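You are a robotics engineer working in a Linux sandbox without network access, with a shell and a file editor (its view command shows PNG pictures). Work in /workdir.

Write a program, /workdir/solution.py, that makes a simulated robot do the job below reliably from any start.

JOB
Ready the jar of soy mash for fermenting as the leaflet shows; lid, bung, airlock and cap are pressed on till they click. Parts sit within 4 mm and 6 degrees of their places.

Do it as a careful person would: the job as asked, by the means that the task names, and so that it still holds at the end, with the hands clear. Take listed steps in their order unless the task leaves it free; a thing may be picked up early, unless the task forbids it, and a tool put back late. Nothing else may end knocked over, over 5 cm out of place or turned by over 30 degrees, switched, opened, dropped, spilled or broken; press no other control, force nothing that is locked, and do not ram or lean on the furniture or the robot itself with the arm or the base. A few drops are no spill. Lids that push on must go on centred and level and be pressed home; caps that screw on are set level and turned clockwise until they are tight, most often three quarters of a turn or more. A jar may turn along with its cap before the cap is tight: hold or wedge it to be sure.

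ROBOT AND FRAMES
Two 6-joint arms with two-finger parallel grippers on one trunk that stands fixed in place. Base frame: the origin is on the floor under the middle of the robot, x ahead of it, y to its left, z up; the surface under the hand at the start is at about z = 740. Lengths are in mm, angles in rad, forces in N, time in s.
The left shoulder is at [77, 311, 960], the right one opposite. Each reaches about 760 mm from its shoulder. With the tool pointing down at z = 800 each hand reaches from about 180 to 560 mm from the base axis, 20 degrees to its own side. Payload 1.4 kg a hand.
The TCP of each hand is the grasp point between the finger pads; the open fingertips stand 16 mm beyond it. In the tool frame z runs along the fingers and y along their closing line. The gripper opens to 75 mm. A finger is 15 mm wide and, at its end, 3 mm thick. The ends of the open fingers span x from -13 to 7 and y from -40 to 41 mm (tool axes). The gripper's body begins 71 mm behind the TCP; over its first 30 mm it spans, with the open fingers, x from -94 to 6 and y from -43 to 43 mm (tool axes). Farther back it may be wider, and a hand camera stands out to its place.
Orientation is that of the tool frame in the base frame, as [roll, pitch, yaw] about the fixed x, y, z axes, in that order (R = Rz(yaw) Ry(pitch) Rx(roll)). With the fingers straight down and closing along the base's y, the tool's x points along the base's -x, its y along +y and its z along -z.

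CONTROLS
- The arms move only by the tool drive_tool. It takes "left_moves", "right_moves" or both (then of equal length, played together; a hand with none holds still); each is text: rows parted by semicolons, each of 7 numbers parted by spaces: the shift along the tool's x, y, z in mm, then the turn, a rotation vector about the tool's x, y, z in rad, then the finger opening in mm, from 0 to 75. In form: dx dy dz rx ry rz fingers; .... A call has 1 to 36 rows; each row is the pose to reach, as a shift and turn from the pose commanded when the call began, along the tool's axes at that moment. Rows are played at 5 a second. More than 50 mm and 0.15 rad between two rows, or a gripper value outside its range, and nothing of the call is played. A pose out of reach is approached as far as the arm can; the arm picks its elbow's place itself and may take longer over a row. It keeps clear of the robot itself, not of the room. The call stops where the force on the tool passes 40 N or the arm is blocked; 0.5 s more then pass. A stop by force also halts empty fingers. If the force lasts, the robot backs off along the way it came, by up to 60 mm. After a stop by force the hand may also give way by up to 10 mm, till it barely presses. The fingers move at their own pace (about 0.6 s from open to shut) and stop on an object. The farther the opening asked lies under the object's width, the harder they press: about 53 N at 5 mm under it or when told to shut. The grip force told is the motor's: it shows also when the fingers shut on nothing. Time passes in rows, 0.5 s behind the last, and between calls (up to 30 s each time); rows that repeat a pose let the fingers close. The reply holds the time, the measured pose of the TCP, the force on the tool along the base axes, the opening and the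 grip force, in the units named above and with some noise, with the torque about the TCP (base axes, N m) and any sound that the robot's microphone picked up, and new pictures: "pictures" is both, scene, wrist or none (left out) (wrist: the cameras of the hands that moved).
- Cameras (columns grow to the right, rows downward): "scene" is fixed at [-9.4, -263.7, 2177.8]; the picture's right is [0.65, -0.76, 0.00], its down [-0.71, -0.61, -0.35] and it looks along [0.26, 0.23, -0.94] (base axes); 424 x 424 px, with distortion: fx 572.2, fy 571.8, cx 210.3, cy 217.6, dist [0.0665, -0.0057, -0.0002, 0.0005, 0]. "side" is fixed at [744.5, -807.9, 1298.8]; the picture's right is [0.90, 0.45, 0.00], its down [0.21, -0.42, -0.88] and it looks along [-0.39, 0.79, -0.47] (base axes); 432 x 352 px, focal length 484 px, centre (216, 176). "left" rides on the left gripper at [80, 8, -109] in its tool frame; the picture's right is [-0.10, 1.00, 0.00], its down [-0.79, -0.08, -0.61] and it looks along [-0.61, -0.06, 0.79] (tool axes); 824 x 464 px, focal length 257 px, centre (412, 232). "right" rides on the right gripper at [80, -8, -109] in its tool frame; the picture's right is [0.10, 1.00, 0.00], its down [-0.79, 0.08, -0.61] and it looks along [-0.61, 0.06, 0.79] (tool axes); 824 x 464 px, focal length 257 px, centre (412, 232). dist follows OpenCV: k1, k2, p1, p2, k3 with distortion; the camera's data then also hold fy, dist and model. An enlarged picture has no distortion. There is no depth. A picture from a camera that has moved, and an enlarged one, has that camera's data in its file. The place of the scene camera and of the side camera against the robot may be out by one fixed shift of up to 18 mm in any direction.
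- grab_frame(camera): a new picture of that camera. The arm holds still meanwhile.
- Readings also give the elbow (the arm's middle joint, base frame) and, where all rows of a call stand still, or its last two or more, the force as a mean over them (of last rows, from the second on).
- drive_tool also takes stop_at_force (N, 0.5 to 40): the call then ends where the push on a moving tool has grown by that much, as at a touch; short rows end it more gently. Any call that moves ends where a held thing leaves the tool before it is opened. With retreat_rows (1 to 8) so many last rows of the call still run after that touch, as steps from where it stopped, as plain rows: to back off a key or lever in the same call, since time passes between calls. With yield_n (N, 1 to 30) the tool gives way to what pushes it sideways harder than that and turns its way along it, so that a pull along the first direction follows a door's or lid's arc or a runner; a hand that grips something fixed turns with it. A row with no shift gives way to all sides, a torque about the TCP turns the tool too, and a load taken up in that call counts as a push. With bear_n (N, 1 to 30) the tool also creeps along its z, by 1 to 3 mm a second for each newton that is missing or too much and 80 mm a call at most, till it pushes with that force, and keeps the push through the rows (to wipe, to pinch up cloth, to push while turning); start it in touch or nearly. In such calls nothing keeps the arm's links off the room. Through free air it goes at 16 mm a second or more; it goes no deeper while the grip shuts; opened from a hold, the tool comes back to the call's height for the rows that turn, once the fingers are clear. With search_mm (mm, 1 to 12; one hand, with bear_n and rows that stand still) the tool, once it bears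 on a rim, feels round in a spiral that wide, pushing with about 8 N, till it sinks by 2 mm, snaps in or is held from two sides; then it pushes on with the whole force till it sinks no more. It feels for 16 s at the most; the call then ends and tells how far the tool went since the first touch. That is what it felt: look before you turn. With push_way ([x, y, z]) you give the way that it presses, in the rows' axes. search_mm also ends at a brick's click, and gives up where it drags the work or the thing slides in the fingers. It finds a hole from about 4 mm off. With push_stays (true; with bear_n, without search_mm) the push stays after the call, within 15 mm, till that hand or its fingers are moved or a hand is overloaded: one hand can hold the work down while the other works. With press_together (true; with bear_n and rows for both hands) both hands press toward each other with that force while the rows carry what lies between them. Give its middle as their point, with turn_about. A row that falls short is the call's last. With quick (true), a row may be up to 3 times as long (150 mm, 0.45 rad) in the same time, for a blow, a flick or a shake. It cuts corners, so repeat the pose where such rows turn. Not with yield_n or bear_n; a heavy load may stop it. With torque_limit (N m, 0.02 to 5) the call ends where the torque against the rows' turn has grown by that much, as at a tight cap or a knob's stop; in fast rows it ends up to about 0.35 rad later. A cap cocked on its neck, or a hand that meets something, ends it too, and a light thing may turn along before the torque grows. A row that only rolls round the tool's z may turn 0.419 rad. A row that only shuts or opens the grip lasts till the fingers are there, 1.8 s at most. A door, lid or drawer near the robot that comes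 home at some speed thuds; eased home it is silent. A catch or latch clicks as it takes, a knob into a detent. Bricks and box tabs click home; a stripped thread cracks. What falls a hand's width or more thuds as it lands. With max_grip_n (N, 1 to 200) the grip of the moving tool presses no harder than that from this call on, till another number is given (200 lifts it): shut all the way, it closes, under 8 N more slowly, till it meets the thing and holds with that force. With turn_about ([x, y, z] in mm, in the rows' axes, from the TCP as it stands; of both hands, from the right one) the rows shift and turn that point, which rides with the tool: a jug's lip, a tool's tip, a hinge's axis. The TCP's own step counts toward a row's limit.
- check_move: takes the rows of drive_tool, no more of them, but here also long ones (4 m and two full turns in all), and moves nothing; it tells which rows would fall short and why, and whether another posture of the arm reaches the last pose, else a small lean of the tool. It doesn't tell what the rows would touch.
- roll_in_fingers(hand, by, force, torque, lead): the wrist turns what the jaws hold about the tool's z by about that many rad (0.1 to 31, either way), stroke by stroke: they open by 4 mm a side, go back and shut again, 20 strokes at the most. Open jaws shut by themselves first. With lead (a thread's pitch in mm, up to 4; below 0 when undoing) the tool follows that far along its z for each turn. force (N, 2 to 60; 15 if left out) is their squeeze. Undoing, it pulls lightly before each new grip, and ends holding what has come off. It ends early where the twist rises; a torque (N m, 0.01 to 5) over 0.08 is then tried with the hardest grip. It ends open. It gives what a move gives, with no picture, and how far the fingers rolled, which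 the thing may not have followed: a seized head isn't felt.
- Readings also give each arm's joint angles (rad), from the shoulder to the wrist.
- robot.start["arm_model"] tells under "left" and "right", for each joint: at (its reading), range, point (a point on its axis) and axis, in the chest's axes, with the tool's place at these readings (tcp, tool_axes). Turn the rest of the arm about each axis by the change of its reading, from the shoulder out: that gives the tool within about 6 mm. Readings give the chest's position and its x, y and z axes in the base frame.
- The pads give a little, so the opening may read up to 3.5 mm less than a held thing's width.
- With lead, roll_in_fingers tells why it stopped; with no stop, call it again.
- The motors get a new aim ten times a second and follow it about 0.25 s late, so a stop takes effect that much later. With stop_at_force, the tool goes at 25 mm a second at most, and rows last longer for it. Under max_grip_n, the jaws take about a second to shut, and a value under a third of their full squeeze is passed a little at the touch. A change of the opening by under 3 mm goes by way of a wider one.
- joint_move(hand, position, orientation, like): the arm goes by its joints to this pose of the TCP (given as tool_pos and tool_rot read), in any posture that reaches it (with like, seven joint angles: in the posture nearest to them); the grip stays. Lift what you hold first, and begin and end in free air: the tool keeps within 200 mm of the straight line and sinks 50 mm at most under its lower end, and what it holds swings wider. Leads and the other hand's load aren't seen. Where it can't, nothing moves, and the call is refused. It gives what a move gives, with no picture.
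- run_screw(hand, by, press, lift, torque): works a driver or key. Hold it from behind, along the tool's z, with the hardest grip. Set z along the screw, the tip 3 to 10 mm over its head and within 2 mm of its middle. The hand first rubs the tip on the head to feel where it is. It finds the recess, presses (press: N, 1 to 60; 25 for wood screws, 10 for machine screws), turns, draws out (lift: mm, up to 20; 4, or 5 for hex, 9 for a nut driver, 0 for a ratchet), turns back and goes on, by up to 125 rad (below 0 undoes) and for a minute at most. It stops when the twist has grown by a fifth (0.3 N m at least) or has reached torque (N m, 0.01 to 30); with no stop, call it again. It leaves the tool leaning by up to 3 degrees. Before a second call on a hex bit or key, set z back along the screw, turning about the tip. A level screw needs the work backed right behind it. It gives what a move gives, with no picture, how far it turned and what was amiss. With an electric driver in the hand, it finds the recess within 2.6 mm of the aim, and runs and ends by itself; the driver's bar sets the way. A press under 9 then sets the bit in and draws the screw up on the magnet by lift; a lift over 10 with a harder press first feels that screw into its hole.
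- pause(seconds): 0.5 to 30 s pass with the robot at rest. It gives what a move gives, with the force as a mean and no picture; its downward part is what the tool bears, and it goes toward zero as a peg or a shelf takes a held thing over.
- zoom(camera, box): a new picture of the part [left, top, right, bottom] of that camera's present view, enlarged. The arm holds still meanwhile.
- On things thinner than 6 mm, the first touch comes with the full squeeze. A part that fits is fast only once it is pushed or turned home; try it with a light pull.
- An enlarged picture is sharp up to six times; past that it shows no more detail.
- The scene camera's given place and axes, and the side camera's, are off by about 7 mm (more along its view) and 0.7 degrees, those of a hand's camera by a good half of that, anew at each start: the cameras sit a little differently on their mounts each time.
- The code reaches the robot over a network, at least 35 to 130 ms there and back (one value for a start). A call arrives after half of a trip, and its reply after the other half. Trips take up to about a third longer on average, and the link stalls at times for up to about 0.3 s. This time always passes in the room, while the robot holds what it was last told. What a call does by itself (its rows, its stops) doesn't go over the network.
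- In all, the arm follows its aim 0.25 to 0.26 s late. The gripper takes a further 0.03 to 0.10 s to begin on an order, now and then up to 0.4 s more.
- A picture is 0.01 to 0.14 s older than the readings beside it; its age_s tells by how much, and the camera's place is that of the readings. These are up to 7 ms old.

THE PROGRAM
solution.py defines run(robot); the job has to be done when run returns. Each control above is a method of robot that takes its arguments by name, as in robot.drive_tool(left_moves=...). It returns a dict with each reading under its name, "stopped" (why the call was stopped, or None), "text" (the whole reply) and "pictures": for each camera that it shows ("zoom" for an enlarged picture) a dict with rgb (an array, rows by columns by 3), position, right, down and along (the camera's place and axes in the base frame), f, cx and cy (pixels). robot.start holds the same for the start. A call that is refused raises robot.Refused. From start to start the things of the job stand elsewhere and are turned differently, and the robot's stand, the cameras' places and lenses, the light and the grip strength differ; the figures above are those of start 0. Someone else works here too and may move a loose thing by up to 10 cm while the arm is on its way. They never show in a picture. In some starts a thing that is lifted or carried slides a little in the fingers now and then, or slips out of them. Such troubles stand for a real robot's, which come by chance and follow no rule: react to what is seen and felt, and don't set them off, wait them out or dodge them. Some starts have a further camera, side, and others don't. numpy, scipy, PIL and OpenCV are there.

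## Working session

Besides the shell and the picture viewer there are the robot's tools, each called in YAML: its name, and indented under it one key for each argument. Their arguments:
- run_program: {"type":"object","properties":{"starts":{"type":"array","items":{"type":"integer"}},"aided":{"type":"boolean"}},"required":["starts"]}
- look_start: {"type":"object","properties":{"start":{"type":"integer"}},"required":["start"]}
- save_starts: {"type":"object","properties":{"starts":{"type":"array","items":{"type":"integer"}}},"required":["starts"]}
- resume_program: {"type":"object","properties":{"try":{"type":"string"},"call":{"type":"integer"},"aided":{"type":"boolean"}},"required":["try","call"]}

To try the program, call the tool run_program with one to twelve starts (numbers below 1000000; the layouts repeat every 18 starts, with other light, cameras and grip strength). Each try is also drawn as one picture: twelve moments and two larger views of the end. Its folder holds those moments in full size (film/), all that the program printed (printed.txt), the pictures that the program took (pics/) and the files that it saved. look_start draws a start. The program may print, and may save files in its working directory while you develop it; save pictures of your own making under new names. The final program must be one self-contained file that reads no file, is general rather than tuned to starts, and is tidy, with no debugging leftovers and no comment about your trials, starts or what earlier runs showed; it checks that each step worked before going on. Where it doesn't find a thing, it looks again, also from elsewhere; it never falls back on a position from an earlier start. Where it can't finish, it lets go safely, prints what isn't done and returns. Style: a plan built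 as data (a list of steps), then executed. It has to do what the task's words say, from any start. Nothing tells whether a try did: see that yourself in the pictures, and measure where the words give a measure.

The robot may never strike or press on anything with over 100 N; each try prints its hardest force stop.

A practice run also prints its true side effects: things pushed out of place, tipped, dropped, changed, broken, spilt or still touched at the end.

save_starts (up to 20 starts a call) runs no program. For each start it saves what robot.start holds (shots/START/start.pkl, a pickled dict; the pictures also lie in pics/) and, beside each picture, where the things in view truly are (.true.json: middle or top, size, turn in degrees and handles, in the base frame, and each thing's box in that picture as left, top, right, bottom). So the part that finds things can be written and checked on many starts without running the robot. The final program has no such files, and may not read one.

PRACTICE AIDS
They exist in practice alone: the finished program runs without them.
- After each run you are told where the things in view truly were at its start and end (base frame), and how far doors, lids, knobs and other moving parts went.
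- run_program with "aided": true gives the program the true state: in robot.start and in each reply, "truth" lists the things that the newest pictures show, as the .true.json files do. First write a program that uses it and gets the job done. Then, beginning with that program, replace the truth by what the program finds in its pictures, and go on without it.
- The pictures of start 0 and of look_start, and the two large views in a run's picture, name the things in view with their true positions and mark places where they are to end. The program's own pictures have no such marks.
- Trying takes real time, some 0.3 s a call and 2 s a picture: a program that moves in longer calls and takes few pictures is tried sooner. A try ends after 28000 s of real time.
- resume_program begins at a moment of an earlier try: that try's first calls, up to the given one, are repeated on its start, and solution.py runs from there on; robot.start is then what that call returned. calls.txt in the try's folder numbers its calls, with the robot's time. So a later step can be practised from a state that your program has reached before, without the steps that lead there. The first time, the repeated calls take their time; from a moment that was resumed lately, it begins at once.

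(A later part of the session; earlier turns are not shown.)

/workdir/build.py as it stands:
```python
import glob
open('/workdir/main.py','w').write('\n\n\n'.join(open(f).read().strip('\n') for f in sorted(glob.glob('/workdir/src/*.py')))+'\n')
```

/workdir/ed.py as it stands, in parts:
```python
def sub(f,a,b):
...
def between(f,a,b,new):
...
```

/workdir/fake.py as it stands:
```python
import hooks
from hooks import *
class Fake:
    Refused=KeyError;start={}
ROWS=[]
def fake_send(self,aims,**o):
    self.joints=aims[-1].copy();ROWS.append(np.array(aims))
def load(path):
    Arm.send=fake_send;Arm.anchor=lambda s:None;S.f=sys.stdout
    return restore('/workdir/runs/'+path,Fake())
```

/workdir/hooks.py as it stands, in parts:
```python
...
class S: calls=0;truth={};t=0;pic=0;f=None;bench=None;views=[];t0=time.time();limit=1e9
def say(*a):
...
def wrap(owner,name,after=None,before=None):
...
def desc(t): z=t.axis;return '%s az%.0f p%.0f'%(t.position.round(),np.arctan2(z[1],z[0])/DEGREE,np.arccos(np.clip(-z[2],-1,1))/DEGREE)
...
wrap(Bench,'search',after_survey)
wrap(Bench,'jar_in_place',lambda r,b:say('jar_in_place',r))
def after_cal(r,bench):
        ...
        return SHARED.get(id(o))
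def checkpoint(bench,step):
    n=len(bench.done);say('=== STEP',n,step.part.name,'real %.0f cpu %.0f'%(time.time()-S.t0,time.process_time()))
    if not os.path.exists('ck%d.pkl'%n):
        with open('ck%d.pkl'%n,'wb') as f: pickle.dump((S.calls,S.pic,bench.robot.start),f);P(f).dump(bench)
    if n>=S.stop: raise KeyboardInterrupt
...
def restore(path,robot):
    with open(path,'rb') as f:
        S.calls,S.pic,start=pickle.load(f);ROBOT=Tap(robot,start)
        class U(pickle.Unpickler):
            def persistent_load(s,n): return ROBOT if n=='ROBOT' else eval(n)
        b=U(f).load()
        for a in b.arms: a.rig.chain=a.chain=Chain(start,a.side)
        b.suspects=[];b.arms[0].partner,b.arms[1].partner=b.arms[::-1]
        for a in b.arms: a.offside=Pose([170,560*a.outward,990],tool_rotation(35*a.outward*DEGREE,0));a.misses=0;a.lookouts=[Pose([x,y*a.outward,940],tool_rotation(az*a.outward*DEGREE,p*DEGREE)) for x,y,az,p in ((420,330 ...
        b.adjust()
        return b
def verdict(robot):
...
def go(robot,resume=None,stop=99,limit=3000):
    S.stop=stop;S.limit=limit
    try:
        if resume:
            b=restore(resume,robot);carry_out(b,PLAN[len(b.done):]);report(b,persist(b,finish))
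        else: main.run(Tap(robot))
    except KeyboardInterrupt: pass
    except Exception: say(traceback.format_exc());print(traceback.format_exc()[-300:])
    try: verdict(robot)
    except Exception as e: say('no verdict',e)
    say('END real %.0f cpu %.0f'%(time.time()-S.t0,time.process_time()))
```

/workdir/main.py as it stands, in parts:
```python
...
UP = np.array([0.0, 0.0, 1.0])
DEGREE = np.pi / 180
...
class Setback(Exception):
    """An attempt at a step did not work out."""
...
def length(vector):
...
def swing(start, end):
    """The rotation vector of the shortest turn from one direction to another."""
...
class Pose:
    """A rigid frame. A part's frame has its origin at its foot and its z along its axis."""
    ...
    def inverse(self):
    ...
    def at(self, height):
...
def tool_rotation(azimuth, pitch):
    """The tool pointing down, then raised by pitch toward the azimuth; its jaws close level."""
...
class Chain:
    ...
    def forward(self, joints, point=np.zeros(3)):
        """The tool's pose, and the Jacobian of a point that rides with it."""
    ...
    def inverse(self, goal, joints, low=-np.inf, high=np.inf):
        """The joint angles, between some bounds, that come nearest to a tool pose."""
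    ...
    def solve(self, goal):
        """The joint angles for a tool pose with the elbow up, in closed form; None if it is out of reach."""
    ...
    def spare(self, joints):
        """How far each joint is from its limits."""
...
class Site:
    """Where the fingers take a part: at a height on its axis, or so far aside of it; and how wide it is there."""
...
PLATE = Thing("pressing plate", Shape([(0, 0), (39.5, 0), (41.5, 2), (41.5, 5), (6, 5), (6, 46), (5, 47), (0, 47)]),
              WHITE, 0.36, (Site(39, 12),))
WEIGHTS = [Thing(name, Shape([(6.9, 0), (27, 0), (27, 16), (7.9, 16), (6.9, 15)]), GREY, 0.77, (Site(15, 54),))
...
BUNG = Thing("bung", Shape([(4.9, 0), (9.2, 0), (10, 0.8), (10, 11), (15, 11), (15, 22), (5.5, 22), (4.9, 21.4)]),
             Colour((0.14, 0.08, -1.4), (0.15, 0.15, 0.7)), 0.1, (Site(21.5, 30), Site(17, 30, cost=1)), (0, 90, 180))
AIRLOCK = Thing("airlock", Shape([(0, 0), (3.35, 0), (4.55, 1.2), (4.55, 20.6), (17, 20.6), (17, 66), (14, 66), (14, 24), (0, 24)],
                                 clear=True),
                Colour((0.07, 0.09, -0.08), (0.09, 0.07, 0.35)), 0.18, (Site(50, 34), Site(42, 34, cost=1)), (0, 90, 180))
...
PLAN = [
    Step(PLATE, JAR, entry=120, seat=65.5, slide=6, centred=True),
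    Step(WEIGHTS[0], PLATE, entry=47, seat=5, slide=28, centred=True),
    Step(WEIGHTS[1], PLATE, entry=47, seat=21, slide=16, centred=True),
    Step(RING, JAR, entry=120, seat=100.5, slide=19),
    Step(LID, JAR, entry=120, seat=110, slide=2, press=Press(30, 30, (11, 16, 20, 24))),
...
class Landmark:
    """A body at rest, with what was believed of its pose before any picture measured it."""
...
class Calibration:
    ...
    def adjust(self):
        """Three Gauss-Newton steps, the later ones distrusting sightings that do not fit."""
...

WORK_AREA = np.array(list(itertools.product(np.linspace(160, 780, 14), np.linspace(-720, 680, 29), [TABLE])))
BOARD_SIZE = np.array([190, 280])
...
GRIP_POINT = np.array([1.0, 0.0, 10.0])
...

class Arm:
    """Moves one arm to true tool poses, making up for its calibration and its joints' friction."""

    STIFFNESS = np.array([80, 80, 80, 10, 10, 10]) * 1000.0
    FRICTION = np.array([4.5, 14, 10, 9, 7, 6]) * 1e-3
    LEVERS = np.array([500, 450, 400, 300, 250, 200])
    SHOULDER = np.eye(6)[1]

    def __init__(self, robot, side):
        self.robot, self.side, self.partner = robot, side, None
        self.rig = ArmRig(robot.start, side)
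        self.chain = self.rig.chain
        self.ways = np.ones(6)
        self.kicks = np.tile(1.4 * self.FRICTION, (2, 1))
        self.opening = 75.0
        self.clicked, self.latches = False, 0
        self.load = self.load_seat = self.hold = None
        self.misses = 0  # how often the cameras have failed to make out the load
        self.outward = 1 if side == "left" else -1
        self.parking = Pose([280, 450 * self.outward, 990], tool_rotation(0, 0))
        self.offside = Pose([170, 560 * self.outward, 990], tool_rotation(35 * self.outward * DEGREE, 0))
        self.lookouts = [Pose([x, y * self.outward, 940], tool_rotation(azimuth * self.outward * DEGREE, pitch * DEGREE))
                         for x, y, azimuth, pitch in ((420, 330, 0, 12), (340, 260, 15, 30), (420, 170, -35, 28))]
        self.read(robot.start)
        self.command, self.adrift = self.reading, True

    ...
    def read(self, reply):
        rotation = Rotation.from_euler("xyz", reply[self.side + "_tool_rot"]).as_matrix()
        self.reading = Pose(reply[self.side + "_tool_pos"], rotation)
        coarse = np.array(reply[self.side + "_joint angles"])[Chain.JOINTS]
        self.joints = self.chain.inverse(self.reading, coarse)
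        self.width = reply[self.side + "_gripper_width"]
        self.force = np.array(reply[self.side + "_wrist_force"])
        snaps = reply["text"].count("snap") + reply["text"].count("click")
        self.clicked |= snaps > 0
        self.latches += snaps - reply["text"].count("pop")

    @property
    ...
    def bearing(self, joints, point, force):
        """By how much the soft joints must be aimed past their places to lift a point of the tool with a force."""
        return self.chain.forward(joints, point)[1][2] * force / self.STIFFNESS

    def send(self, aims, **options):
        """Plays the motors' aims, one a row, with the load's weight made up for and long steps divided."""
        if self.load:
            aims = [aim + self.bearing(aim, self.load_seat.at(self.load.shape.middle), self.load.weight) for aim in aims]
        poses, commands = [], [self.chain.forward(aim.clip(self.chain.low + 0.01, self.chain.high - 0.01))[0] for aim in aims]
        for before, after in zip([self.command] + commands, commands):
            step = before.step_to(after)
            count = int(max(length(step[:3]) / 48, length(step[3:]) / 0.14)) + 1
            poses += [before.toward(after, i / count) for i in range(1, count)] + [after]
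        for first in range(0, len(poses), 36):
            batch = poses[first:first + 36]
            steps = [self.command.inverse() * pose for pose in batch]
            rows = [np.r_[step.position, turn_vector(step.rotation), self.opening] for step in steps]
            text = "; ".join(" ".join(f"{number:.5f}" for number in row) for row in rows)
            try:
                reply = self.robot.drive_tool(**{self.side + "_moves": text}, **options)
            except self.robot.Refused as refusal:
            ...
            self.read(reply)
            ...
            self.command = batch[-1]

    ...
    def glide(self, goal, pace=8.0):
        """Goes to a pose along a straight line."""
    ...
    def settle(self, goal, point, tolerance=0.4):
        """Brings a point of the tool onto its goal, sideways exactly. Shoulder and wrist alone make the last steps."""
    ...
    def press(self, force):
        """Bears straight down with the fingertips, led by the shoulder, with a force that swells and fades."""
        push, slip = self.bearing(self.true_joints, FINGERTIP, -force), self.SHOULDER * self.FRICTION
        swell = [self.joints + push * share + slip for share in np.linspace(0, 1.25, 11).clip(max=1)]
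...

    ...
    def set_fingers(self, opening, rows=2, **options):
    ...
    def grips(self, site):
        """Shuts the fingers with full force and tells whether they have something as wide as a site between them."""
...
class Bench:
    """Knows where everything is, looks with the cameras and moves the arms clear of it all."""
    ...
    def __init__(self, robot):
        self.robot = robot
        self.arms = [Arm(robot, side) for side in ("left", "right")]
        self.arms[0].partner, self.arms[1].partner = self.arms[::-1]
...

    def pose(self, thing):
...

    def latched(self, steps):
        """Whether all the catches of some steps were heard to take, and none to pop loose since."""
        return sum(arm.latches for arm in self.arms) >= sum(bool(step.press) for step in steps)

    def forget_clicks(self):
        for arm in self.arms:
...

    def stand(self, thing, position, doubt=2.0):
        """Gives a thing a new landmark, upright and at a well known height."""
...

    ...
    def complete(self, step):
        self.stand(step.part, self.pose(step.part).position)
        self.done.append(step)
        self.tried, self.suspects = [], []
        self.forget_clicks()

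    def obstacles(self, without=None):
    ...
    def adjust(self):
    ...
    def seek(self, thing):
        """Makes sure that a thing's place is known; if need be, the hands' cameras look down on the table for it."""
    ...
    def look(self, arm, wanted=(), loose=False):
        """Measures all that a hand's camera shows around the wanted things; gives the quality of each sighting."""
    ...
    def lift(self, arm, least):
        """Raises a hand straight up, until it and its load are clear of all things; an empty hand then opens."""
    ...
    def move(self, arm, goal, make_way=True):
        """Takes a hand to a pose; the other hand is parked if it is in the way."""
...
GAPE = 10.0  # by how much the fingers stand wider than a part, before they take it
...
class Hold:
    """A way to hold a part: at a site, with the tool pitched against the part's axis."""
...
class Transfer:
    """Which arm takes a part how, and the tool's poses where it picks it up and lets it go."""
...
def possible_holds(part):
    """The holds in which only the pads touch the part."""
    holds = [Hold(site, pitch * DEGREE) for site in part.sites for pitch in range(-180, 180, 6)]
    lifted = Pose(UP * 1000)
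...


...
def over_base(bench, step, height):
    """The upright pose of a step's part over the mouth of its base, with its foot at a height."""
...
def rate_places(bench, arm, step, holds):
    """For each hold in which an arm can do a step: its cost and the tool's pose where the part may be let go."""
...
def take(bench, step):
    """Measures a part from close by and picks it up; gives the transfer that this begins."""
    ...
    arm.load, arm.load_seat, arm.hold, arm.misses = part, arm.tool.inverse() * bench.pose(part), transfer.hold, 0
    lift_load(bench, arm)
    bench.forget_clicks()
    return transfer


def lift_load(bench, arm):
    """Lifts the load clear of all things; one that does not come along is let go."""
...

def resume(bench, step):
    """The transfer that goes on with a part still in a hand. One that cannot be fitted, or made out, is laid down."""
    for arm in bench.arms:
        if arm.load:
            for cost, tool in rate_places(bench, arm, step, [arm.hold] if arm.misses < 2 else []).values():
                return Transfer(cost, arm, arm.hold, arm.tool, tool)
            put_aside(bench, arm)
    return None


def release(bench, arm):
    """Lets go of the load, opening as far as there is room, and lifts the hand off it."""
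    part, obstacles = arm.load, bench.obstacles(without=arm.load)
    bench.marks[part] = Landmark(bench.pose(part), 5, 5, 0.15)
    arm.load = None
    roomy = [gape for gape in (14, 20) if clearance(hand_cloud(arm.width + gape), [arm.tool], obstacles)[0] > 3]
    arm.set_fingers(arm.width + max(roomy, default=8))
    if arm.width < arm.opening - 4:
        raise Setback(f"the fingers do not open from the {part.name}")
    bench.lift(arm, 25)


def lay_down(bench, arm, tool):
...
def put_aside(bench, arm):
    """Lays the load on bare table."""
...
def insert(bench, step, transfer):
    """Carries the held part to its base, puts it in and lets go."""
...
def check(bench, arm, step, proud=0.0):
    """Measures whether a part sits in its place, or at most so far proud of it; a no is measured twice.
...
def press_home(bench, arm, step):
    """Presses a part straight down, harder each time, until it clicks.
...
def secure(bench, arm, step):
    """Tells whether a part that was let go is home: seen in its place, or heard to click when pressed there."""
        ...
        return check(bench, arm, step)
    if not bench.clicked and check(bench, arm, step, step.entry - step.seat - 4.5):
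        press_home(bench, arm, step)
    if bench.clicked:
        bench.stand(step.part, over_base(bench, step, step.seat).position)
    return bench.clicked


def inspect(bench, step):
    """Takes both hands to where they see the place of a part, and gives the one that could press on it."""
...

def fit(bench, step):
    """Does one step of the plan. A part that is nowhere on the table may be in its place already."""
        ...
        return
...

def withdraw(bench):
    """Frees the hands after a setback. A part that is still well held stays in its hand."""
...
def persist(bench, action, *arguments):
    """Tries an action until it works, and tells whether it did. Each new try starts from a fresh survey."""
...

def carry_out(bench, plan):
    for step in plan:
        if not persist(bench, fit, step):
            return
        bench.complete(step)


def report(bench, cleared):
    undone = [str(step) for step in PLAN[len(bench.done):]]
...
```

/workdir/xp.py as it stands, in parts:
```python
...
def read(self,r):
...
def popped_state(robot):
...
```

resume_program:
  try: "059_start212"
  call: 311
  aided: true

```text
start 212: the program ran to its end; ended at 575 s after 38 calls; force stops 0; side effects: jar airlock is still touched; picture: runs/073_start212/film.png
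truly, at the start (base frame, mm): mash jar middle [537.0, 52.0, 800.0], turned -83.0 degrees; pressing plate middle [654.0, 424.0, 770.0], turned -171.0 degrees; stoneware weight middle [473.0, 385.0, 758.0], turned -90.0 degrees; stoneware weight middle [473.0, 295.0, 758.0], turned -90.0 degrees; sealing ring middle [568.0, 215.0, 754.0], turned -90.0 degrees; airlock float middle [486.0, -388.0, 754.0], turned 24.0 degrees; dial thermometer middle [396.0, -134.0, 774.0], turned -125.0 degrees; jar lid middle [566.0, -111.0, 765.0], turned 167.0 degrees; bored bung middle [411.0, -292.0, 751.0], turned 143.0 degrees; airlock middle [368.0, -140.0, 773.0], turned 177.0 degrees; airlock cap middle [436.0, -354.0, 753.0], turned 14.0 degrees; airlock board middle [533.0, -210.0, 765.0], turned -90.0 degrees; weight board middle [533.0, 290.0, 745.0], turned -90.0 degrees; gift box left front ear middle [273.0, -109.0, 581.0], turned to -0.0 degrees (shut 90.0, open 0.0); gift box left side middle [273.0, -7.0, 581.0], turned to 0.0 degrees (shut 90.0, open 0.0)
truly, at the end (base frame, mm): mash jar middle [536.0, 51.0, 800.0], turned -83.0 degrees; pressing plate middle [534.0, 69.0, 829.0], turned 128.0 degrees; stoneware weight middle [534.0, 68.0, 819.0], turned -125.0 degrees; stoneware weight middle [534.0, 68.0, 835.0], turned -111.0 degrees; sealing ring middle [534.0, 67.0, 844.0], turned -108.0 degrees; airlock float middle [486.0, -388.0, 754.0], turned 24.0 degrees; dial thermometer middle [396.0, -134.0, 774.0], turned -125.0 degrees; jar lid middle [534.0, 67.0, 865.0], turned 168.0 degrees; bored bung middle [533.0, 67.0, 884.0], turned 174.0 degrees; airlock middle [534.0, 68.0, 908.0], turned -175.0 degrees; airlock cap middle [436.0, -354.0, 753.0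], turned 14.0 degrees; weight board middle [533.0, 290.0, 745.0], turned -90.0 degrees; jar leaflet middle [799.0, 87.0, 873.0], turned -90.0 degrees; airlock board middle [533.0, -210.0, 765.0], turned -90.0 degrees; gift box left side middle [273.0, -7.0, 581.0], turned to 0.0 degrees (shut 90.0, open 0.0)
truly, parts that move: gift box left front ear turns from 90 (shut) to 0 (open) degrees: -0 at the start, -0 to -0 on the way, -0 at the end; gift box left side turns from 90 (shut) to 0 (open) degrees: 0 at the start, 0 to 0 on the way, 0 at the end
('0.3/19.8/z1.9/4', 'snap, pop') (881.0, 905.0)
grip [0.0, 0.0, 0.0, 0.0, 0.0, 0.0] F [-2.1, -1.0, -0.7] w 33.1 []
roll3 [-0.0, -1.2, -1.2, 1.4, 1.9, -0.4] F [-0.4, 0.8, 1.3] w 33.1 []
roll5 [0.6, -2.0, -0.9, 2.5, 3.1, -0.5] F [0.9, 1.1, 1.3] w 33.1 []
roll7 [1.3, -2.8, -0.6, 3.9, 4.5, -0.9] F [-0.6, 1.2, 2.1] w 33.1 []
roll9 [1.9, -3.7, -0.3, 5.1, 6.0, -0.9] F [-1.3, 2.0, 3.0] w 33.1 []
roll11 [2.6, -4.5, 0.0, 6.5, 7.3, -0.8] F [-0.6, 1.7, 3.4] w 33.1 []
roll13 [3.2, -5.0, 0.1, 7.6, 8.6, -1.1] F [-1.5, -0.1, 2.0] w 33.1 []
roll15 [4.1, -6.1, 0.4, 9.2, 10.0, -1.4] F [-1.3, -0.2, 3.3] w 33.1 []
[(' lid', 865.0, 0), ('bung', 884.0, 13), ('lock', 908.0, 13)]
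up [-1.5, -1.4, 4.1, -0.7, 1.5, -0.0] F [3.5, 2.4, -2.9] w 33.1 []
[(' lid', 865.0, 0), ('bung', 884.0, 1), ('lock', 908.0, 1)]
```

```bash
cd /workdir; for f in runs/070_*/trace.txt runs/059_*/trace.txt runs/057_*/trace.txt; do echo -n "$(echo $f | cut -d/ -f2): "; sed -n '/STEP 6/,/STEP 7/p' $f | grep -A12 "CHECK airlock" | grep -E "CHECK|fingers 0|press|pop" | sed 's/tool.*//; s/F \[.*clicked//; s/^\[[0-9 ]*\]//; s/CHECK airlock (15.5,) True//' | tr '\n' '|' | tr -s ' '; echo; done
```

```text
070_start211:  [-1. -0.9 1.3 -0.7 1.2]| fingers 0 -> 34.2 ff2.2 | press 3.5 moved [-1. 0.9 -3.2] True|
070_start212:  [-0.3 -0.3 1.2 -0.3 0.8]| fingers 0 -> 33.6 ff6.1 | press 3.5 moved [-0.3 0.3 -1.1] True|
070_start213:  [-0.3 -0. 1.4 0.1 0.1]| fingers 0 -> 33.9 ff5.5 | press 3.5 moved [-0.3 0.8 -1.2] True|
070_start214:  [-0.6 -0.3 1.2 -0.3 0.9]| fingers 0 -> 33.6 ff5.1 | press 3.5 moved [ 0.1 -0.1 -1.5] True|
070_start215:  [-0.4 -0.5 1.3 0. 0.3]| fingers 0 -> 33.5 ff5.9 | press 3.5 moved [-0.5 0.6 -1. ] True|
070_start216:  [-0.1 -0.3 1.4 -0. 0.1]| fingers 0 -> 33.4 ff5.6 | press 3.5 moved [-0.8 1.2 -1.4] True|
070_start217:  [0.6 0.4 1. 0.2 0.1]| fingers 0 -> 33.4 ff5.1 | press 3.5 moved [-0.5 0.4 -1.6] True|
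070_start218:  [ 0.3 0. 1.2 0. -0.1]| fingers 0 -> 33.6 ff5.4 | press 3.5 moved [ 0.4 -0.5 -1.2] True|
059_start198:  [-0.1 -0.1 1.3 -0.2 0.6]| fingers 0 -> 33.6 | press 3.5 moved [-0.3 0.4 -1.1] True|
059_start201:  [-0.1 0. 1.3 0. 0.4]| fingers 0 -> 33.5 | press 3.5 moved [ 0.1 -0.3 -1. ] True|
059_start203:  [0.6 0.1 1.1 0. 0. ]| fingers 0 -> 33.8 | press 3.5 moved [-0.5 -0.1 -1.1] True|
059_start205:  [-0.1 -0.1 1. -0.1 0.4]| fingers 0 -> 33.2 | press 3.5 moved [ 0. -0.4 -1. ] True|
059_start206:  [ 0.2 0.1 1.4 -0.1 0.1]| fingers 0 -> 33.6 | press 3.5 moved [-0. -0.3 -1.4] True|
059_start209:  [ 0.3 0.2 1.2 0.2 -0.2]| fingers 0 -> 33.6 | press 3.5 moved [-0.4 0.7 -1.1] True|
059_start210:  [-0.1 -0.5 1.5 0.3 0.1]| fingers 0 -> 33.3 | press 3.5 moved [-0.4 -0.4 -1.1] True|
059_start212:  [-0.6 -0.4 1.4 -0.5 1.1]| fingers 0 -> 33.8 | CALL drive_| press 3.5 moved [-0.7 -0. -1.2] True| fingers 0 -> 33.8 |
057_start193:  [ 0.3 -0. 1.2 -0.1 0.2]| fingers 0 -> 33.8 | press 3.5 moved [-0.4 0.2 -1.5] True|
057_start195:  [-0.4 -0.1 1.1 -0.4 0.7]| fingers 0 -> 33.5 | press 3.5 moved [ 0.2 -0.4 -1. ] True|
057_start196:  [-0.2 0.1 1.2 0. 0.8]| fingers 0 -> 33.5 | press 3.5 moved [-0.5 0.2 -1.3] True|
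057_start197:  [-0.6 -0.8 1.4 -0.2 0.8]| fingers 0 -> 33.9 | press 3.5 moved [ 0. 0.1 -1. ] True|
057_start199:  [-0.3 -0.1 1.5 0.1 0.3]| fingers 0 -> 33.7 | press 3.5 moved [ 0.3 -0. -0.8] True|
057_start208:  [0.1 0.1 1.5 0.3 0.1]| fingers 0 -> 33.4 | press 3.5 moved [ 0.1 -0.5 -1.2] True|
```

```bash
cd /workdir && cp -r src old/src_071 && cat src/35_world.py src/30_cameras.py | head -150
```

```text
class Landmark:
    """A body at rest, with what was believed of its pose before any picture measured it."""

    def __init__(self, pose, sideways=20.0, height=5.0, tilt=0.3):
        self.pose = self.belief = pose
        self.spread = np.array([sideways, sideways, height, tilt, tilt, tilt])


class Calibration:
    """Estimates the rigs' unknowns, each picture's own error and the landmarks' poses from all sightings."""

    def __init__(self, rigs):
        self.rigs, self.landmarks, self.sightings = rigs, [], {}
        self.adjust()

    @staticmethod
    def sensitivity(camera, effect, landmark):
        """How a landmark's pose before a camera changes with the rig's, the picture's and its own unknowns."""
        lever = np.eye(6)
        lever[:3, 3:] = -skew(landmark.pose.position - camera.position)
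        return np.hstack([-lever @ effect, -lever, np.eye(6)])

    def uncertainty(self, view, landmark):
        """The covariance of a landmark's pose as the camera of a view would see it."""
        owners = view.rig, view, landmark
        covariance = np.diag(np.concatenate([owner.spread for owner in owners]) ** 2)
        known = np.concatenate([[owner in self.slots] * len(owner.spread) for owner in owners])
        columns = np.concatenate([self.slots[owner] for owner in owners if owner in self.slots])
        covariance[np.ix_(known, known)] = self.covariance[np.ix_(columns, columns)]
        jacobian = self.sensitivity(*view.rig.camera(view.posture), landmark)
        return jacobian @ covariance @ jacobian.T

    def surprise(self, view, landmark, match):
        """The squared distance of a match from a landmark, in standard deviations."""
        error = misfit(landmark.pose, match.pose)
        return error @ np.linalg.solve(self.uncertainty(view, landmark) + match.covariance, error)

    def add(self, view, landmark, match):
        if landmark not in self.landmarks:
            self.landmarks.append(landmark)
        to_camera = np.kron(np.eye(2), view.pose.rotation.T)
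        whitening = np.linalg.inv(np.linalg.cholesky(to_camera @ match.covariance @ to_camera.T))
        self.sightings.setdefault(view, []).append((landmark, view.pose.inverse() * match.pose, whitening))

    def adjust(self):
        """Three Gauss-Newton steps, the later ones distrusting sightings that do not fit."""
        owners = [*self.rigs, *self.sightings, *self.landmarks]
        ends = np.cumsum([len(owner.spread) for owner in owners])
        self.slots = {owner: np.arange(end - len(owner.spread), end) for owner, end in zip(owners, ends)}
        spread = np.concatenate([owner.spread for owner in owners])
        for leniency in (1e4, 50.0, 20.0):
            pull = ([rig.usual - rig.values for rig in self.rigs] + [-view.values for view in self.sightings]
                    + [misfit(mark.pose, mark.belief) for mark in self.landmarks])
            normal, gradient = np.eye(len(spread)), np.concatenate(pull) / spread
            for view, sightings in self.sightings.items():
                camera, effect = view.rig.camera(view.posture)
                camera = camera.moved(view.values[:3], view.values[3:])
                to_camera = np.kron(np.eye(2), camera.rotation.T)
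                for landmark, seen, whitening in sightings:
                    columns = np.concatenate([self.slots[owner] for owner in (view.rig, view, landmark)])
                    error = whitening @ to_camera @ misfit(landmark.pose, camera * seen)
                    jacobian = whitening @ to_camera @ self.sensitivity(camera, effect, landmark) * spread[columns]
                    trust = 1 / (1 + error @ error / leniency)
                    normal[np.ix_(columns, columns)] += trust * jacobian.T @ jacobian
                    gradient[columns] += trust * jacobian.T @ error
            step = np.linalg.solve(normal, gradient) * spread
            for owner in [*self.rigs, *self.sightings]:
                owner.values = owner.values + step[self.slots[owner]]
            for landmark in self.landmarks:
                landmark.pose = landmark.pose.moved(*step[self.slots[landmark]].reshape(2, 3))
        self.covariance = np.linalg.inv(normal) * np.outer(spread, spread)
        for view in self.sightings:
            view.pose = view.rig.camera(view.posture)[0].moved(view.values[:3], view.values[3:])
# ---------------------------------------------------------------------------------- calibration

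def stated_pose(picture):
    axes = np.transpose([picture["right"], picture["down"], picture["along"]])
    return Pose(picture["position"], Rotation.from_matrix(axes).as_matrix())


class FixedRig:
    """A fixed camera. Its unknowns are a shift and a turn against its stated pose."""

    UNSTEADINESS = np.r_[[0.3] * 3, [0.02 * DEGREE] * 3]

    def __init__(self, picture):
        self.stated = stated_pose(picture)
        self.usual = np.zeros(6)
        self.spread = np.r_[[12.0] * 3, [0.6 * DEGREE] * 3]
        self.values = self.usual.copy()

    def camera(self, _posture):
        """The camera's true pose, and how that changes with the unknowns."""
        return self.stated.moved(self.values[:3], self.values[3:]), np.eye(6)


class ArmRig:
    """An arm with its camera. Its unknowns are each joint's zero, sag and play, and the camera's seat.

    A posture is a pair: the joint angles as read, and the way (+1 or -1) that each joint moved last.
    """

    UNSTEADINESS = np.r_[[0.7] * 3, [0.25 * DEGREE] * 3]

    def __init__(self, start, side):
        self.chain = Chain(start, side)
        tool = Pose(start[side + "_tool_pos"], Rotation.from_euler("xyz", start[side + "_tool_rot"]).as_matrix())
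        self.rough_seat = tool.inverse() * stated_pose(start["pictures"][side])
        zero, zero_spread = np.zeros(6), np.array([0.5, 0.4, 0.4, 2.2, 2.2, 2.2]) * DEGREE
        sag, sag_spread = np.array([0, 1.2, 1.2, 2, 2, 0]) * 1e-5, np.array([0.01, 0.6, 0.6, 2, 2, 0.01]) * 1e-5
        play, play_spread = np.array([2, 0, 0, 0, 0, 0]) * 1e-3, np.array([1, 0.5, 0.5, 1, 1.5, 1.5]) * 1e-3
        self.usual = np.r_[zero, sag, play, np.zeros(6)]
        self.spread = np.r_[zero_spread, sag_spread, play_spread, [0.35] * 3, [0.3 * DEGREE] * 3]
        self.values = self.usual.copy()

    @property
    def seat(self):
        return Pose(self.values[18:21], turn(self.values[21:])) * self.rough_seat

    def errors(self, joints, ways):
        """The matrix that takes zeros, sags and plays to what the joints truly have beyond their readings."""
        levers = -self.chain.forward(joints)[1][2]
        return np.hstack([np.eye(6), np.diag(levers), -np.diag(ways)])

    def true_joints(self, joints, ways):
        return joints + self.errors(joints, ways) @ self.values[:18]

    def read_joints(self, true_joints, ways):
        guess = true_joints - self.values[:6]
        return true_joints - self.errors(guess, ways) @ self.values[:18]

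    def camera(self, posture):
        """The camera's true pose, and how that changes with the unknowns."""
        errors = self.errors(*posture)
        tool, jacobian = self.chain.forward(posture[0] + errors @ self.values[:18])
        camera = tool * self.seat
        effect = np.hstack([jacobian @ errors, np.kron(np.eye(2), tool.rotation)])
        effect[:3] -= skew(camera.position - tool.position) @ effect[3:]
        return camera, effect
```

```bash
cd /workdir && cat > /tmp/e.py <<'EOF'
from ed import *
sub('50','''class Arm:
''','''class Ear:
    """Counts the catches that were heard to take and not to pop loose since, and notes what was heard lately."""

    def __init__(self):
        self.latches, self.clicked, self.popped = 0, False, False

    def hear(self, text):
        clicks, pops = text.count("snap") + text.count("click"), text.count("pop")
        self.latches += clicks - pops
        self.clicked |= clicks > 0
        self.popped |= pops > 0


class Arm:
''')
sub('50','''    def __init__(self, robot, side):
        self.robot, self.side, self.partner = robot, side, None
''','''    def __init__(self, robot, side, ear):
        self.robot, self.side, self.ear, self.partner = robot, side, ear, None
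''')
sub('50','''        self.clicked, self.latches = False, 0
''','')
sub('50','''        self.lookouts = [''','''        self.meeting = Pose([340, 0, 980], tool_rotation(-90 * self.outward * DEGREE, 85 * DEGREE))  # facing the other hand
        self.lookouts = [''')
sub('50','''        snaps = reply["text"].count("snap") + reply["text"].count("click")
        self.clicked |= snaps > 0
        self.latches += snaps - reply["text"].count("pop")
''','''        self.ear.hear(reply["text"])
''')
sub('50','''        """By how much the soft joints must be aimed past their places to lift a point of the tool with a force."""
        return self.chain.forward(joints, point)[1][2] * force / self.STIFFNESS
''','''        """By how much the soft joints must be aimed past their places for a point of the tool to exert a force."""
        return force @ self.chain.forward(joints, point)[1][:3] / self.STIFFNESS
''')
sub('50','self.load.weight) for aim','self.load.weight * UP) for aim')
sub('50','FINGERTIP, -force)','FINGERTIP, -force * UP)')

sub('60','''        self.robot = robot
        self.arms = [Arm(robot, side) for''','''        self.robot, self.ear = robot, Ear()
        self.arms = [Arm(robot, side, self.ear) for''')
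between('60','''    @property
    def clicked(self):''','''    def stand(''','''    def latched(self, steps):
        """Whether all the catches of some steps were heard to take, and none to pop loose since."""
        return self.ear.latches >= sum(bool(step.press) for step in steps)

''')
sub('60','''        self.done.append(step)
        self.tried, self.suspects = [], []
        self.forget_clicks()
''','''        self.record([*self.done, step])

    def rewind(self):
        """Takes back the last steps, as far as their catches no longer hold."""
        self.record([step for i, step in enumerate(self.done) if self.latched(self.done[:i + 1])])

    def record(self, done):
        self.done, self.tried, self.suspects = done, [], []
        self.ear.clicked = self.ear.popped = False
''')

sub('80','''    lift_load(bench, arm)
    bench.forget_clicks()
''','''    lift_load(bench, arm)
    bench.ear.clicked = False
''')
between('80','def resume(','def release(','''def resume(bench, step):
    """The transfer that goes on with a part still in a hand. Any load that cannot be fitted, or made out, is laid down."""
    for arm in sorted(bench.arms, key=lambda arm: arm.load is step.part):
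        if arm.load is step.part and arm.misses < 2:
            for cost, tool in rate_places(bench, arm, step, [arm.hold]).values():
                return Transfer(cost, arm, arm.hold, arm.tool, tool)
        if arm.load:
            put_aside(bench, arm)
    return None


def fetch(bench, step):
    """Gets a part into a hold in which it can be fitted, by way of the table if need be."""
    for _ in range(4):
        transfer = resume(bench, step) or take(bench, step)
        if transfer.final:
            return transfer
        lay_down(bench, transfer.arm, transfer.place)
    raise Setback(f"the {step.part.name} cannot be brought into a good hold")


''')
sub('80','''    if not bench.clicked and check(bench, arm, step, step.entry - step.seat - 4.5):
        press_home(bench, arm, step)
    if bench.clicked:
        bench.stand(step.part, over_base(bench, step, step.seat).position)
    return bench.clicked
''','''    if not bench.ear.clicked and check(bench, arm, step, step.entry - step.seat - 4.5):
        press_home(bench, arm, step)
    if bench.ear.clicked:
        bench.stand(step.part, over_base(bench, step, step.seat).position)
    return bench.latched([*bench.done, step]) if step.part is AIRLOCK else bench.ear.clicked
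''')
between('80','def fit(','def withdraw(','''def pull_apart(bench, holder):
    """Pulls with both hands along the axis of a load, harder and harder, and tells whether a catch gave way."""
    latches, axis = bench.ear.latches, bench.pose(holder.load).axis
    sides = (holder, holder.joints, axis), (holder.partner, holder.partner.joints, -axis)
    for force in 12 - abs(np.linspace(-10.5, 12, 16)):
        for arm, joints, way in sides:
            arm.send([joints + arm.bearing(joints, GRIP_POINT, force * way)] * 2)
            if bench.ear.latches < latches:
                return True
    return False


def unplug(bench, holder, step):
    """Looks whether the bung has come out of the lid with the held airlock; if so, the other hand pulls it off."""
    puller, in_lid = holder.partner, bench.marks[BUNG]
    pitch = length(swing(holder.meeting.axis, puller.meeting.axis)) - holder.hold.pitch
    hold = Hold(Site(np.interp(pitch / DEGREE, (90, 135), (5, 12)), 30), pitch)

    def tool(back):
        return Pose(bench.pose(BUNG).at(hold.site.height), puller.meeting.rotation) * Pose(-GRIP_POINT - back * UP)

    bench.move(holder, holder.meeting)
    try:
        for part, height in (AIRLOCK, 0), (BUNG, -step.seat):
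            bench.marks[part] = Landmark(bench.pose(AIRLOCK) * Pose(height * UP), 4, 4, 6 * DEGREE)
        bench.move(puller, tool(50))
        if max(bench.look(arm, [BUNG, AIRLOCK]).get(BUNG, 0) for arm in (holder, puller)) < 0.6:
            return
        puller.opening = hold.site.width + 2 * GAPE
        puller.glide(tool(0), 5)
        puller.settle(tool(0), GRIP_POINT, 1.0)
        seat = puller.tool.inverse() * bench.pose(BUNG)
        if not (puller.grips(hold.site) and pull_apart(bench, holder)):
            puller.set_fingers(75)
            puller.glide(tool(50))
            raise Setback("the bung does not come off the airlock")
        puller.load, puller.load_seat, puller.hold, puller.misses = BUNG, seat, hold, 0
    finally:
        bench.marks[BUNG] = in_lid


def advance(bench, plan):
    """Does the next step of a plan. A part that is nowhere on the table may be in its place already.

    A bung that has popped loose clicks home only without the airlock, so its step is then taken back.
    """
    step = plan[len(bench.done)]
    bench.seek(step.base)
    if step.part not in bench.marks and secure(bench, inspect(bench, step), step):
        return bench.complete(step)
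    bench.seek(step.part)
    for _ in range(4):
        transfer = fetch(bench, step)
        if step.part is AIRLOCK and bench.ear.popped:
            unplug(bench, transfer.arm, step)
            return bench.rewind()
        insert(bench, step, transfer)
        if secure(bench, transfer.arm, step):
            return bench.complete(step)
        if step.part not in bench.marks:
            break
    raise Setback(f"the {step.part.name} does not stay in its place")


''')
between('90','def carry_out(','def report(','''def carry_out(bench, plan):
    for _ in range(2 * len(plan)):  # some steps may have to be done again
        if len(bench.done) == len(plan) or not persist(bench, advance, plan):
            return


''')
# far reach
sub('70','for pitch in range(-180, 180, 6)]','for pitch in (*range(-180, 180, 6), 50, 52, 56, 58)]')
sub('70','''    """The holds in which only the pads touch the part."""''','''    """The holds in which only the pads touch the part; more of them at the pitches that reach farthest over the table."""''')
sub('25','WHITE, 0.36, (Site(39, 12),))','WHITE, 0.36, (Site(39, 12), Site(44, 12, cost=3)))')
sub('40','np.linspace(160, 780, 14)','np.linspace(160, 810, 14)')
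EOF
PYTHONPATH=/workdir python3 /tmp/e.py && python3 build.py && cat ed.py && grep -n "clicked\|forget_clicks\|bearing\|main,'fit'" hooks.py xp.py | cut -c1-140
```

```text
def sub(f,a,b):
    import glob
    f=glob.glob('/workdir/src/'+f+'*')[0]
    s=open(f).read();assert s.count(a)==1,(f,a,s.count(a));open(f,'w').write(s.replace(a,b))
def between(f,a,b,new):
    import glob
    f=glob.glob('/workdir/src/'+f+'*')[0]
    s=open(f).read();i=s.index(a);j=s.index(b,i) if b else len(s);open(f,'w').write(s[:i]+new+s[j:])
hooks.py:75:wrap(Arm,'press',lambda r,arm,f,*a:say('press',f,'moved',arm.tool.position-S.z,'F',arm.force,'clicked',arm.clicked),before_press
hooks.py:118:wrap(main,'fit',before=checkpoint)
xp.py:6:    arm.opening=opening;arm.anchor();S.p0=arm.tool;B.forget_clicks();S.heard=[];S.worker=arm.side
xp.py:39:        if B.clicked: break
xp.py:41:    arm.glide(raised(arm.tool,35),6);arm.set_fingers(75);rep(arm,'up');B.forget_clicks()
xp.py:60:        if B.clicked: break
xp.py:72:        if B.clicked: break
xp.py:81:        if B.clicked or arm.tool.position[2]<S.p0.position[2]-4: break
xp.py:82:    arm.set_fingers(48);c=B.clicked;B.forget_clicks();return c
xp.py:88:        j=arm.joints.copy();push=arm.bearing(arm.true_joints,GRIP_POINT,f);slip=-arm.SHOULDER*arm.FRICTION
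xp.py:105:        j=arm.joints.copy();push=arm.bearing(arm.true_joints,GRIP_POINT,f);slip=-arm.SHOULDER*arm.FRICTION
```

```bash
cd /workdir && python3 - <<'EOF'
s=open('hooks.py').read()
s=s.replace("arm.clicked)","arm.ear.clicked)").replace("def checkpoint(bench,step):\n    n=len(bench.done);","def checkpoint(bench,plan):\n    n=len(bench.done);step=plan[n];").replace("wrap(main,'fit',before","wrap(main,'advance',before")
s=s.replace("        b.adjust()\n","        if not hasattr(b,'ear'):\n            b.ear=Ear();b.ear.latches=sum(a.latches for a in b.arms)\n        for a in b.arms: a.ear=b.ear;a.meeting=Arm(ROBOT,a.side,Ear()).meeting\n        b.adjust()\n").replace("carry_out(b,PLAN[len(b.done):])","carry_out(b,PLAN)")
s=s.replace("wrap(Bench,'jar_in_place'","wrap(main,'pull_apart',lambda r,b,h:say('pull_apart',r,h.tool.position,h.partner.tool.position))\nwrap(Bench,'rewind',lambda r,b:say('REWIND',len(b.done)))\nwrap(Bench,'jar_in_place'")
open('hooks.py','w').write(s)
s=open('xp.py').read()
s=s.replace("B.forget_clicks()","B.ear.clicked=False").replace("B.clicked","B.ear.clicked").replace("GRIP_POINT,f)","GRIP_POINT,f*UP)")
open('xp.py','w').write(s)
EOF
cat > t47.py <<'EOF'
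from fake import *
b=load('059_start212/ck7.pkl')
for x in 300,340,380,420:
  for z in 940,980,1020:
    print(x,z,[ (lambda j:None if j is None else (j.round(2).tolist(),a.chain.spare(j).min().round(2)))(a.chain.solve(Pose([x,y,z],a.meeting.rotation))) for a,y in zip(b.arms,(80,0))])
b.done.pop();b.ear.popped=True
Bench.look=lambda s,arm,wanted=(),loose=False:{t:0.9 for t in wanted}
def grips(s,site): s.width=site.width-1;s.opening=0;return True
Arm.grips=grips
def sf(s,o,*a,**k): s.opening=s.width=o
Arm.set_fingers=sf
Arm.settle=lambda *a,**k:None
def pa(b,h): b.ear.latches-=1;return True
main.pull_apart=pa
wrap(Bench,'route',lambda r,b,arm,goal,j:say('route',arm.side,round(r[0],1),len(r[1]),desc(goal)))
print(b.ear.latches)
main.advance.__wrapped__(b,PLAN)
T=main.fetch(b,PLAN[5]);print(b.pose(AIRLOCK).position,b.pose(AIRLOCK).axis)
EOF
python3 t47.py
```

```text
300 940 [([0.24, 0.02, 2.71, -0.8, 0.25, -0.35], np.float64(0.22)), ([0.52, 0.17, 2.62, -1.05, 0.53, -0.15], np.float64(0.43))]
300 980 [([0.24, -0.15, 2.63, -0.55, 0.25, -0.35], np.float64(0.22)), ([0.52, 0.0, 2.56, -0.82, 0.53, -0.15], np.float64(0.49))]
300 1020 [([0.24, -0.26, 2.53, -0.34, 0.25, -0.35], np.float64(0.22)), ([0.52, -0.12, 2.48, -0.61, 0.53, -0.15], np.float64(0.49))]
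340 940 [([0.2, 0.14, 2.55, -0.71, 0.22, -0.4], np.float64(0.19)), ([0.46, 0.26, 2.48, -0.97, 0.47, -0.17], np.float64(0.43))]
340 980 [([0.2, 0.0, 2.48, -0.5, 0.22, -0.4], np.float64(0.19)), ([0.46, 0.13, 2.42, -0.78, 0.47, -0.17], np.float64(0.43))]
340 1020 [([0.2, -0.1, 2.38, -0.31, 0.22, -0.4], np.float64(0.19)), ([0.46, 0.02, 2.34, -0.59, 0.47, -0.17], np.float64(0.43))]
380 940 [([0.18, 0.26, 2.37, -0.6, 0.2, -0.45], np.float64(0.16)), ([0.41, 0.36, 2.32, -0.89, 0.42, -0.2], np.float64(0.38))]
380 980 [([0.18, 0.14, 2.31, -0.42, 0.2, -0.45], np.float64(0.16)), ([0.41, 0.24, 2.27, -0.72, 0.42, -0.2], np.float64(0.38))]
380 1020 [([0.18, 0.05, 2.22, -0.25, 0.2, -0.45], np.float64(0.16)), ([0.41, 0.15, 2.19, -0.55, 0.42, -0.2], np.float64(0.38))]
420 940 [([0.16, 0.37, 2.19, -0.49, 0.18, -0.5], np.float64(0.15)), ([0.37, 0.46, 2.15, -0.8, 0.38, -0.22], np.float64(0.34))]
420 980 [([0.16, 0.27, 2.13, -0.33, 0.18, -0.5], np.float64(0.15)), ([0.37, 0.36, 2.1, -0.64, 0.38, -0.22], np.float64(0.34))]
420 1020 [([0.16, 0.19, 2.05, -0.17, 0.18, -0.5], np.float64(0.15)), ([0.37, 0.27, 2.03, -0.49, 0.38, -0.22], np.float64(0.34))]
2
[327 0] plan airlock left final c0.5 h50 ph36 [526.  75. 927.] az-24 p36 -> [526.  75. 935.] az-24 p36
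[327 0] route left -1004.4 4 [526.  75. 972.] az-24 p36
[327 0] route right 1.7 3 [ 280. -450.  990.] az0 p0
[327 0] route left 1.4 3 [526.  75. 972.] az-24 p36
[327 0] comes_loose True [ 0. -0. 16.]
[327 0] route left 0.0 2 [340.   0. 980.] az-90 p85
[327 0] route right 12.1 1 [ 340. -100.  958.] az90 p85
[327 0] REWIND 5
[327 0] route left -4.4 1 [375. 359. 845.] az12 p36
[327 0] route right 20.0 1 [ 325. -249.  809.] az60 p44
[327 0] plan bung right final c3.5 h22 ph56 [ 336. -230.  764.] az-120 p34 -> [526.  67. 900.] az48 p56
[327 0] route right 8.3 3 [ 336. -230.  809.] az-120 p34
[327 0] comes_loose True [-0. -0. 16.]
[380. 360. 741.] [0. 0. 1.]
```

```bash
cd /workdir && cat > /tmp/e.py <<'EOF'
from ed import *
sub('50','''        self.meeting = Pose([340, 0, 980], tool_rotation(-90 * self.outward * DEGREE, 85 * DEGREE))  # facing the other hand
''','''        self.meeting = Pose([310, 35 * self.outward, 980], tool_rotation(-90 * self.outward * DEGREE, 85 * DEGREE))
''')
EOF
PYTHONPATH=/workdir python3 /tmp/e.py && python3 build.py; cat > solution.py <<'EOF'
import sys; sys.path.insert(0,'/workdir')
from xp import *
def run(robot):
    B,arm,R=popped_state(robot);S.stop=99
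    B.done.pop();B.ear.latches=2;B.lift(arm,20)
    carry_out(B,PLAN[:7]);print(B.ear.latches);verdict(robot)
EOF
```

```text
(no output)
```

resume_program:
  try: "059_start212"
  call: 311
  aided: true

```text
start 212: the program ran to its end; ended at 3156 s after 1281 calls; force stops 1, the hardest at 40 N; side effects: none; picture: runs/074_start212/film.png
truly, at the start (base frame, mm): mash jar middle [537.0, 52.0, 800.0], turned -83.0 degrees; pressing plate middle [654.0, 424.0, 770.0], turned -171.0 degrees; stoneware weight middle [473.0, 385.0, 758.0], turned -90.0 degrees; stoneware weight middle [473.0, 295.0, 758.0], turned -90.0 degrees; sealing ring middle [568.0, 215.0, 754.0], turned -90.0 degrees; airlock float middle [486.0, -388.0, 754.0], turned 24.0 degrees; dial thermometer middle [396.0, -134.0, 774.0], turned -125.0 degrees; jar lid middle [566.0, -111.0, 765.0], turned 167.0 degrees; bored bung middle [411.0, -292.0, 751.0], turned 143.0 degrees; airlock middle [368.0, -140.0, 773.0], turned 177.0 degrees; airlock cap middle [436.0, -354.0, 753.0], turned 14.0 degrees; airlock board middle [533.0, -210.0, 765.0], turned -90.0 degrees; weight board middle [533.0, 290.0, 745.0], turned -90.0 degrees; gift box left front ear middle [273.0, -109.0, 581.0], turned to -0.0 degrees (shut 90.0, open 0.0); gift box left side middle [273.0, -7.0, 581.0], turned to 0.0 degrees (shut 90.0, open 0.0)
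truly, at the end (base frame, mm): mash jar middle [502.0, 68.0, 800.0], turned -83.0 degrees; pressing plate middle [501.0, 86.0, 829.0], turned 128.0 degrees; stoneware weight middle [501.0, 86.0, 819.0], turned -125.0 degrees; sealing ring middle [501.0, 85.0, 844.0], turned -108.0 degrees; airlock float middle [486.0, -388.0, 754.0], turned 24.0 degrees; dial thermometer middle [397.0, -129.0, 774.0], turned -126.0 degrees; jar lid middle [500.0, 85.0, 865.0], turned 178.0 degrees; bored bung middle [500.0, 85.0, 881.0], turned -151.0 degrees; airlock middle [334.0, 317.0, 773.0], turned 64.0 degrees; airlock cap middle [436.0, -354.0, 753.0], turned 14.0 degrees; airlock board middle [533.0, -210.0, 765.0], turned -90.0 degrees; weight board middle [533.0, 290.0, 745.0], turned -90.0 degrees; jar leaflet middle [799.0, 87.0, 873.0], turned -90.0 degrees; gift box left side middle [273.0, -7.0, 581.0], turned to 0.0 degrees (shut 90.0, open 0.0); gift box left front ear middle [273.0, -109.0, 581.0], turned to -0.0 degrees (shut 90.0, open 0.0)
truly, parts that move: gift box left front ear turns from 90 (shut) to 0 (open) degrees: -0 at the start, -0 to -0 on the way, -0 at the end; gift box left side turns from 90 (shut) to 0 (open) degrees: 0 at the start, 0 to 0 on the way, 0 at the end
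('0.3/19.8/z1.6/4', 'snap') (881.0, 905.0)
Setback: the right arm did not get there (stopped in row 3 (right hand): the force on the tool passed its limit at 40 N (the readings are from after the stop); the commanded pose is now the measured one).
Setback: the lid is stuck.
Setback: the lid is stuck.
Setback: the lid is stuck.
Setback: the lid is stuck.
Setback: the jar is not to be seen.
Setback: the lid is stuck.
1
```

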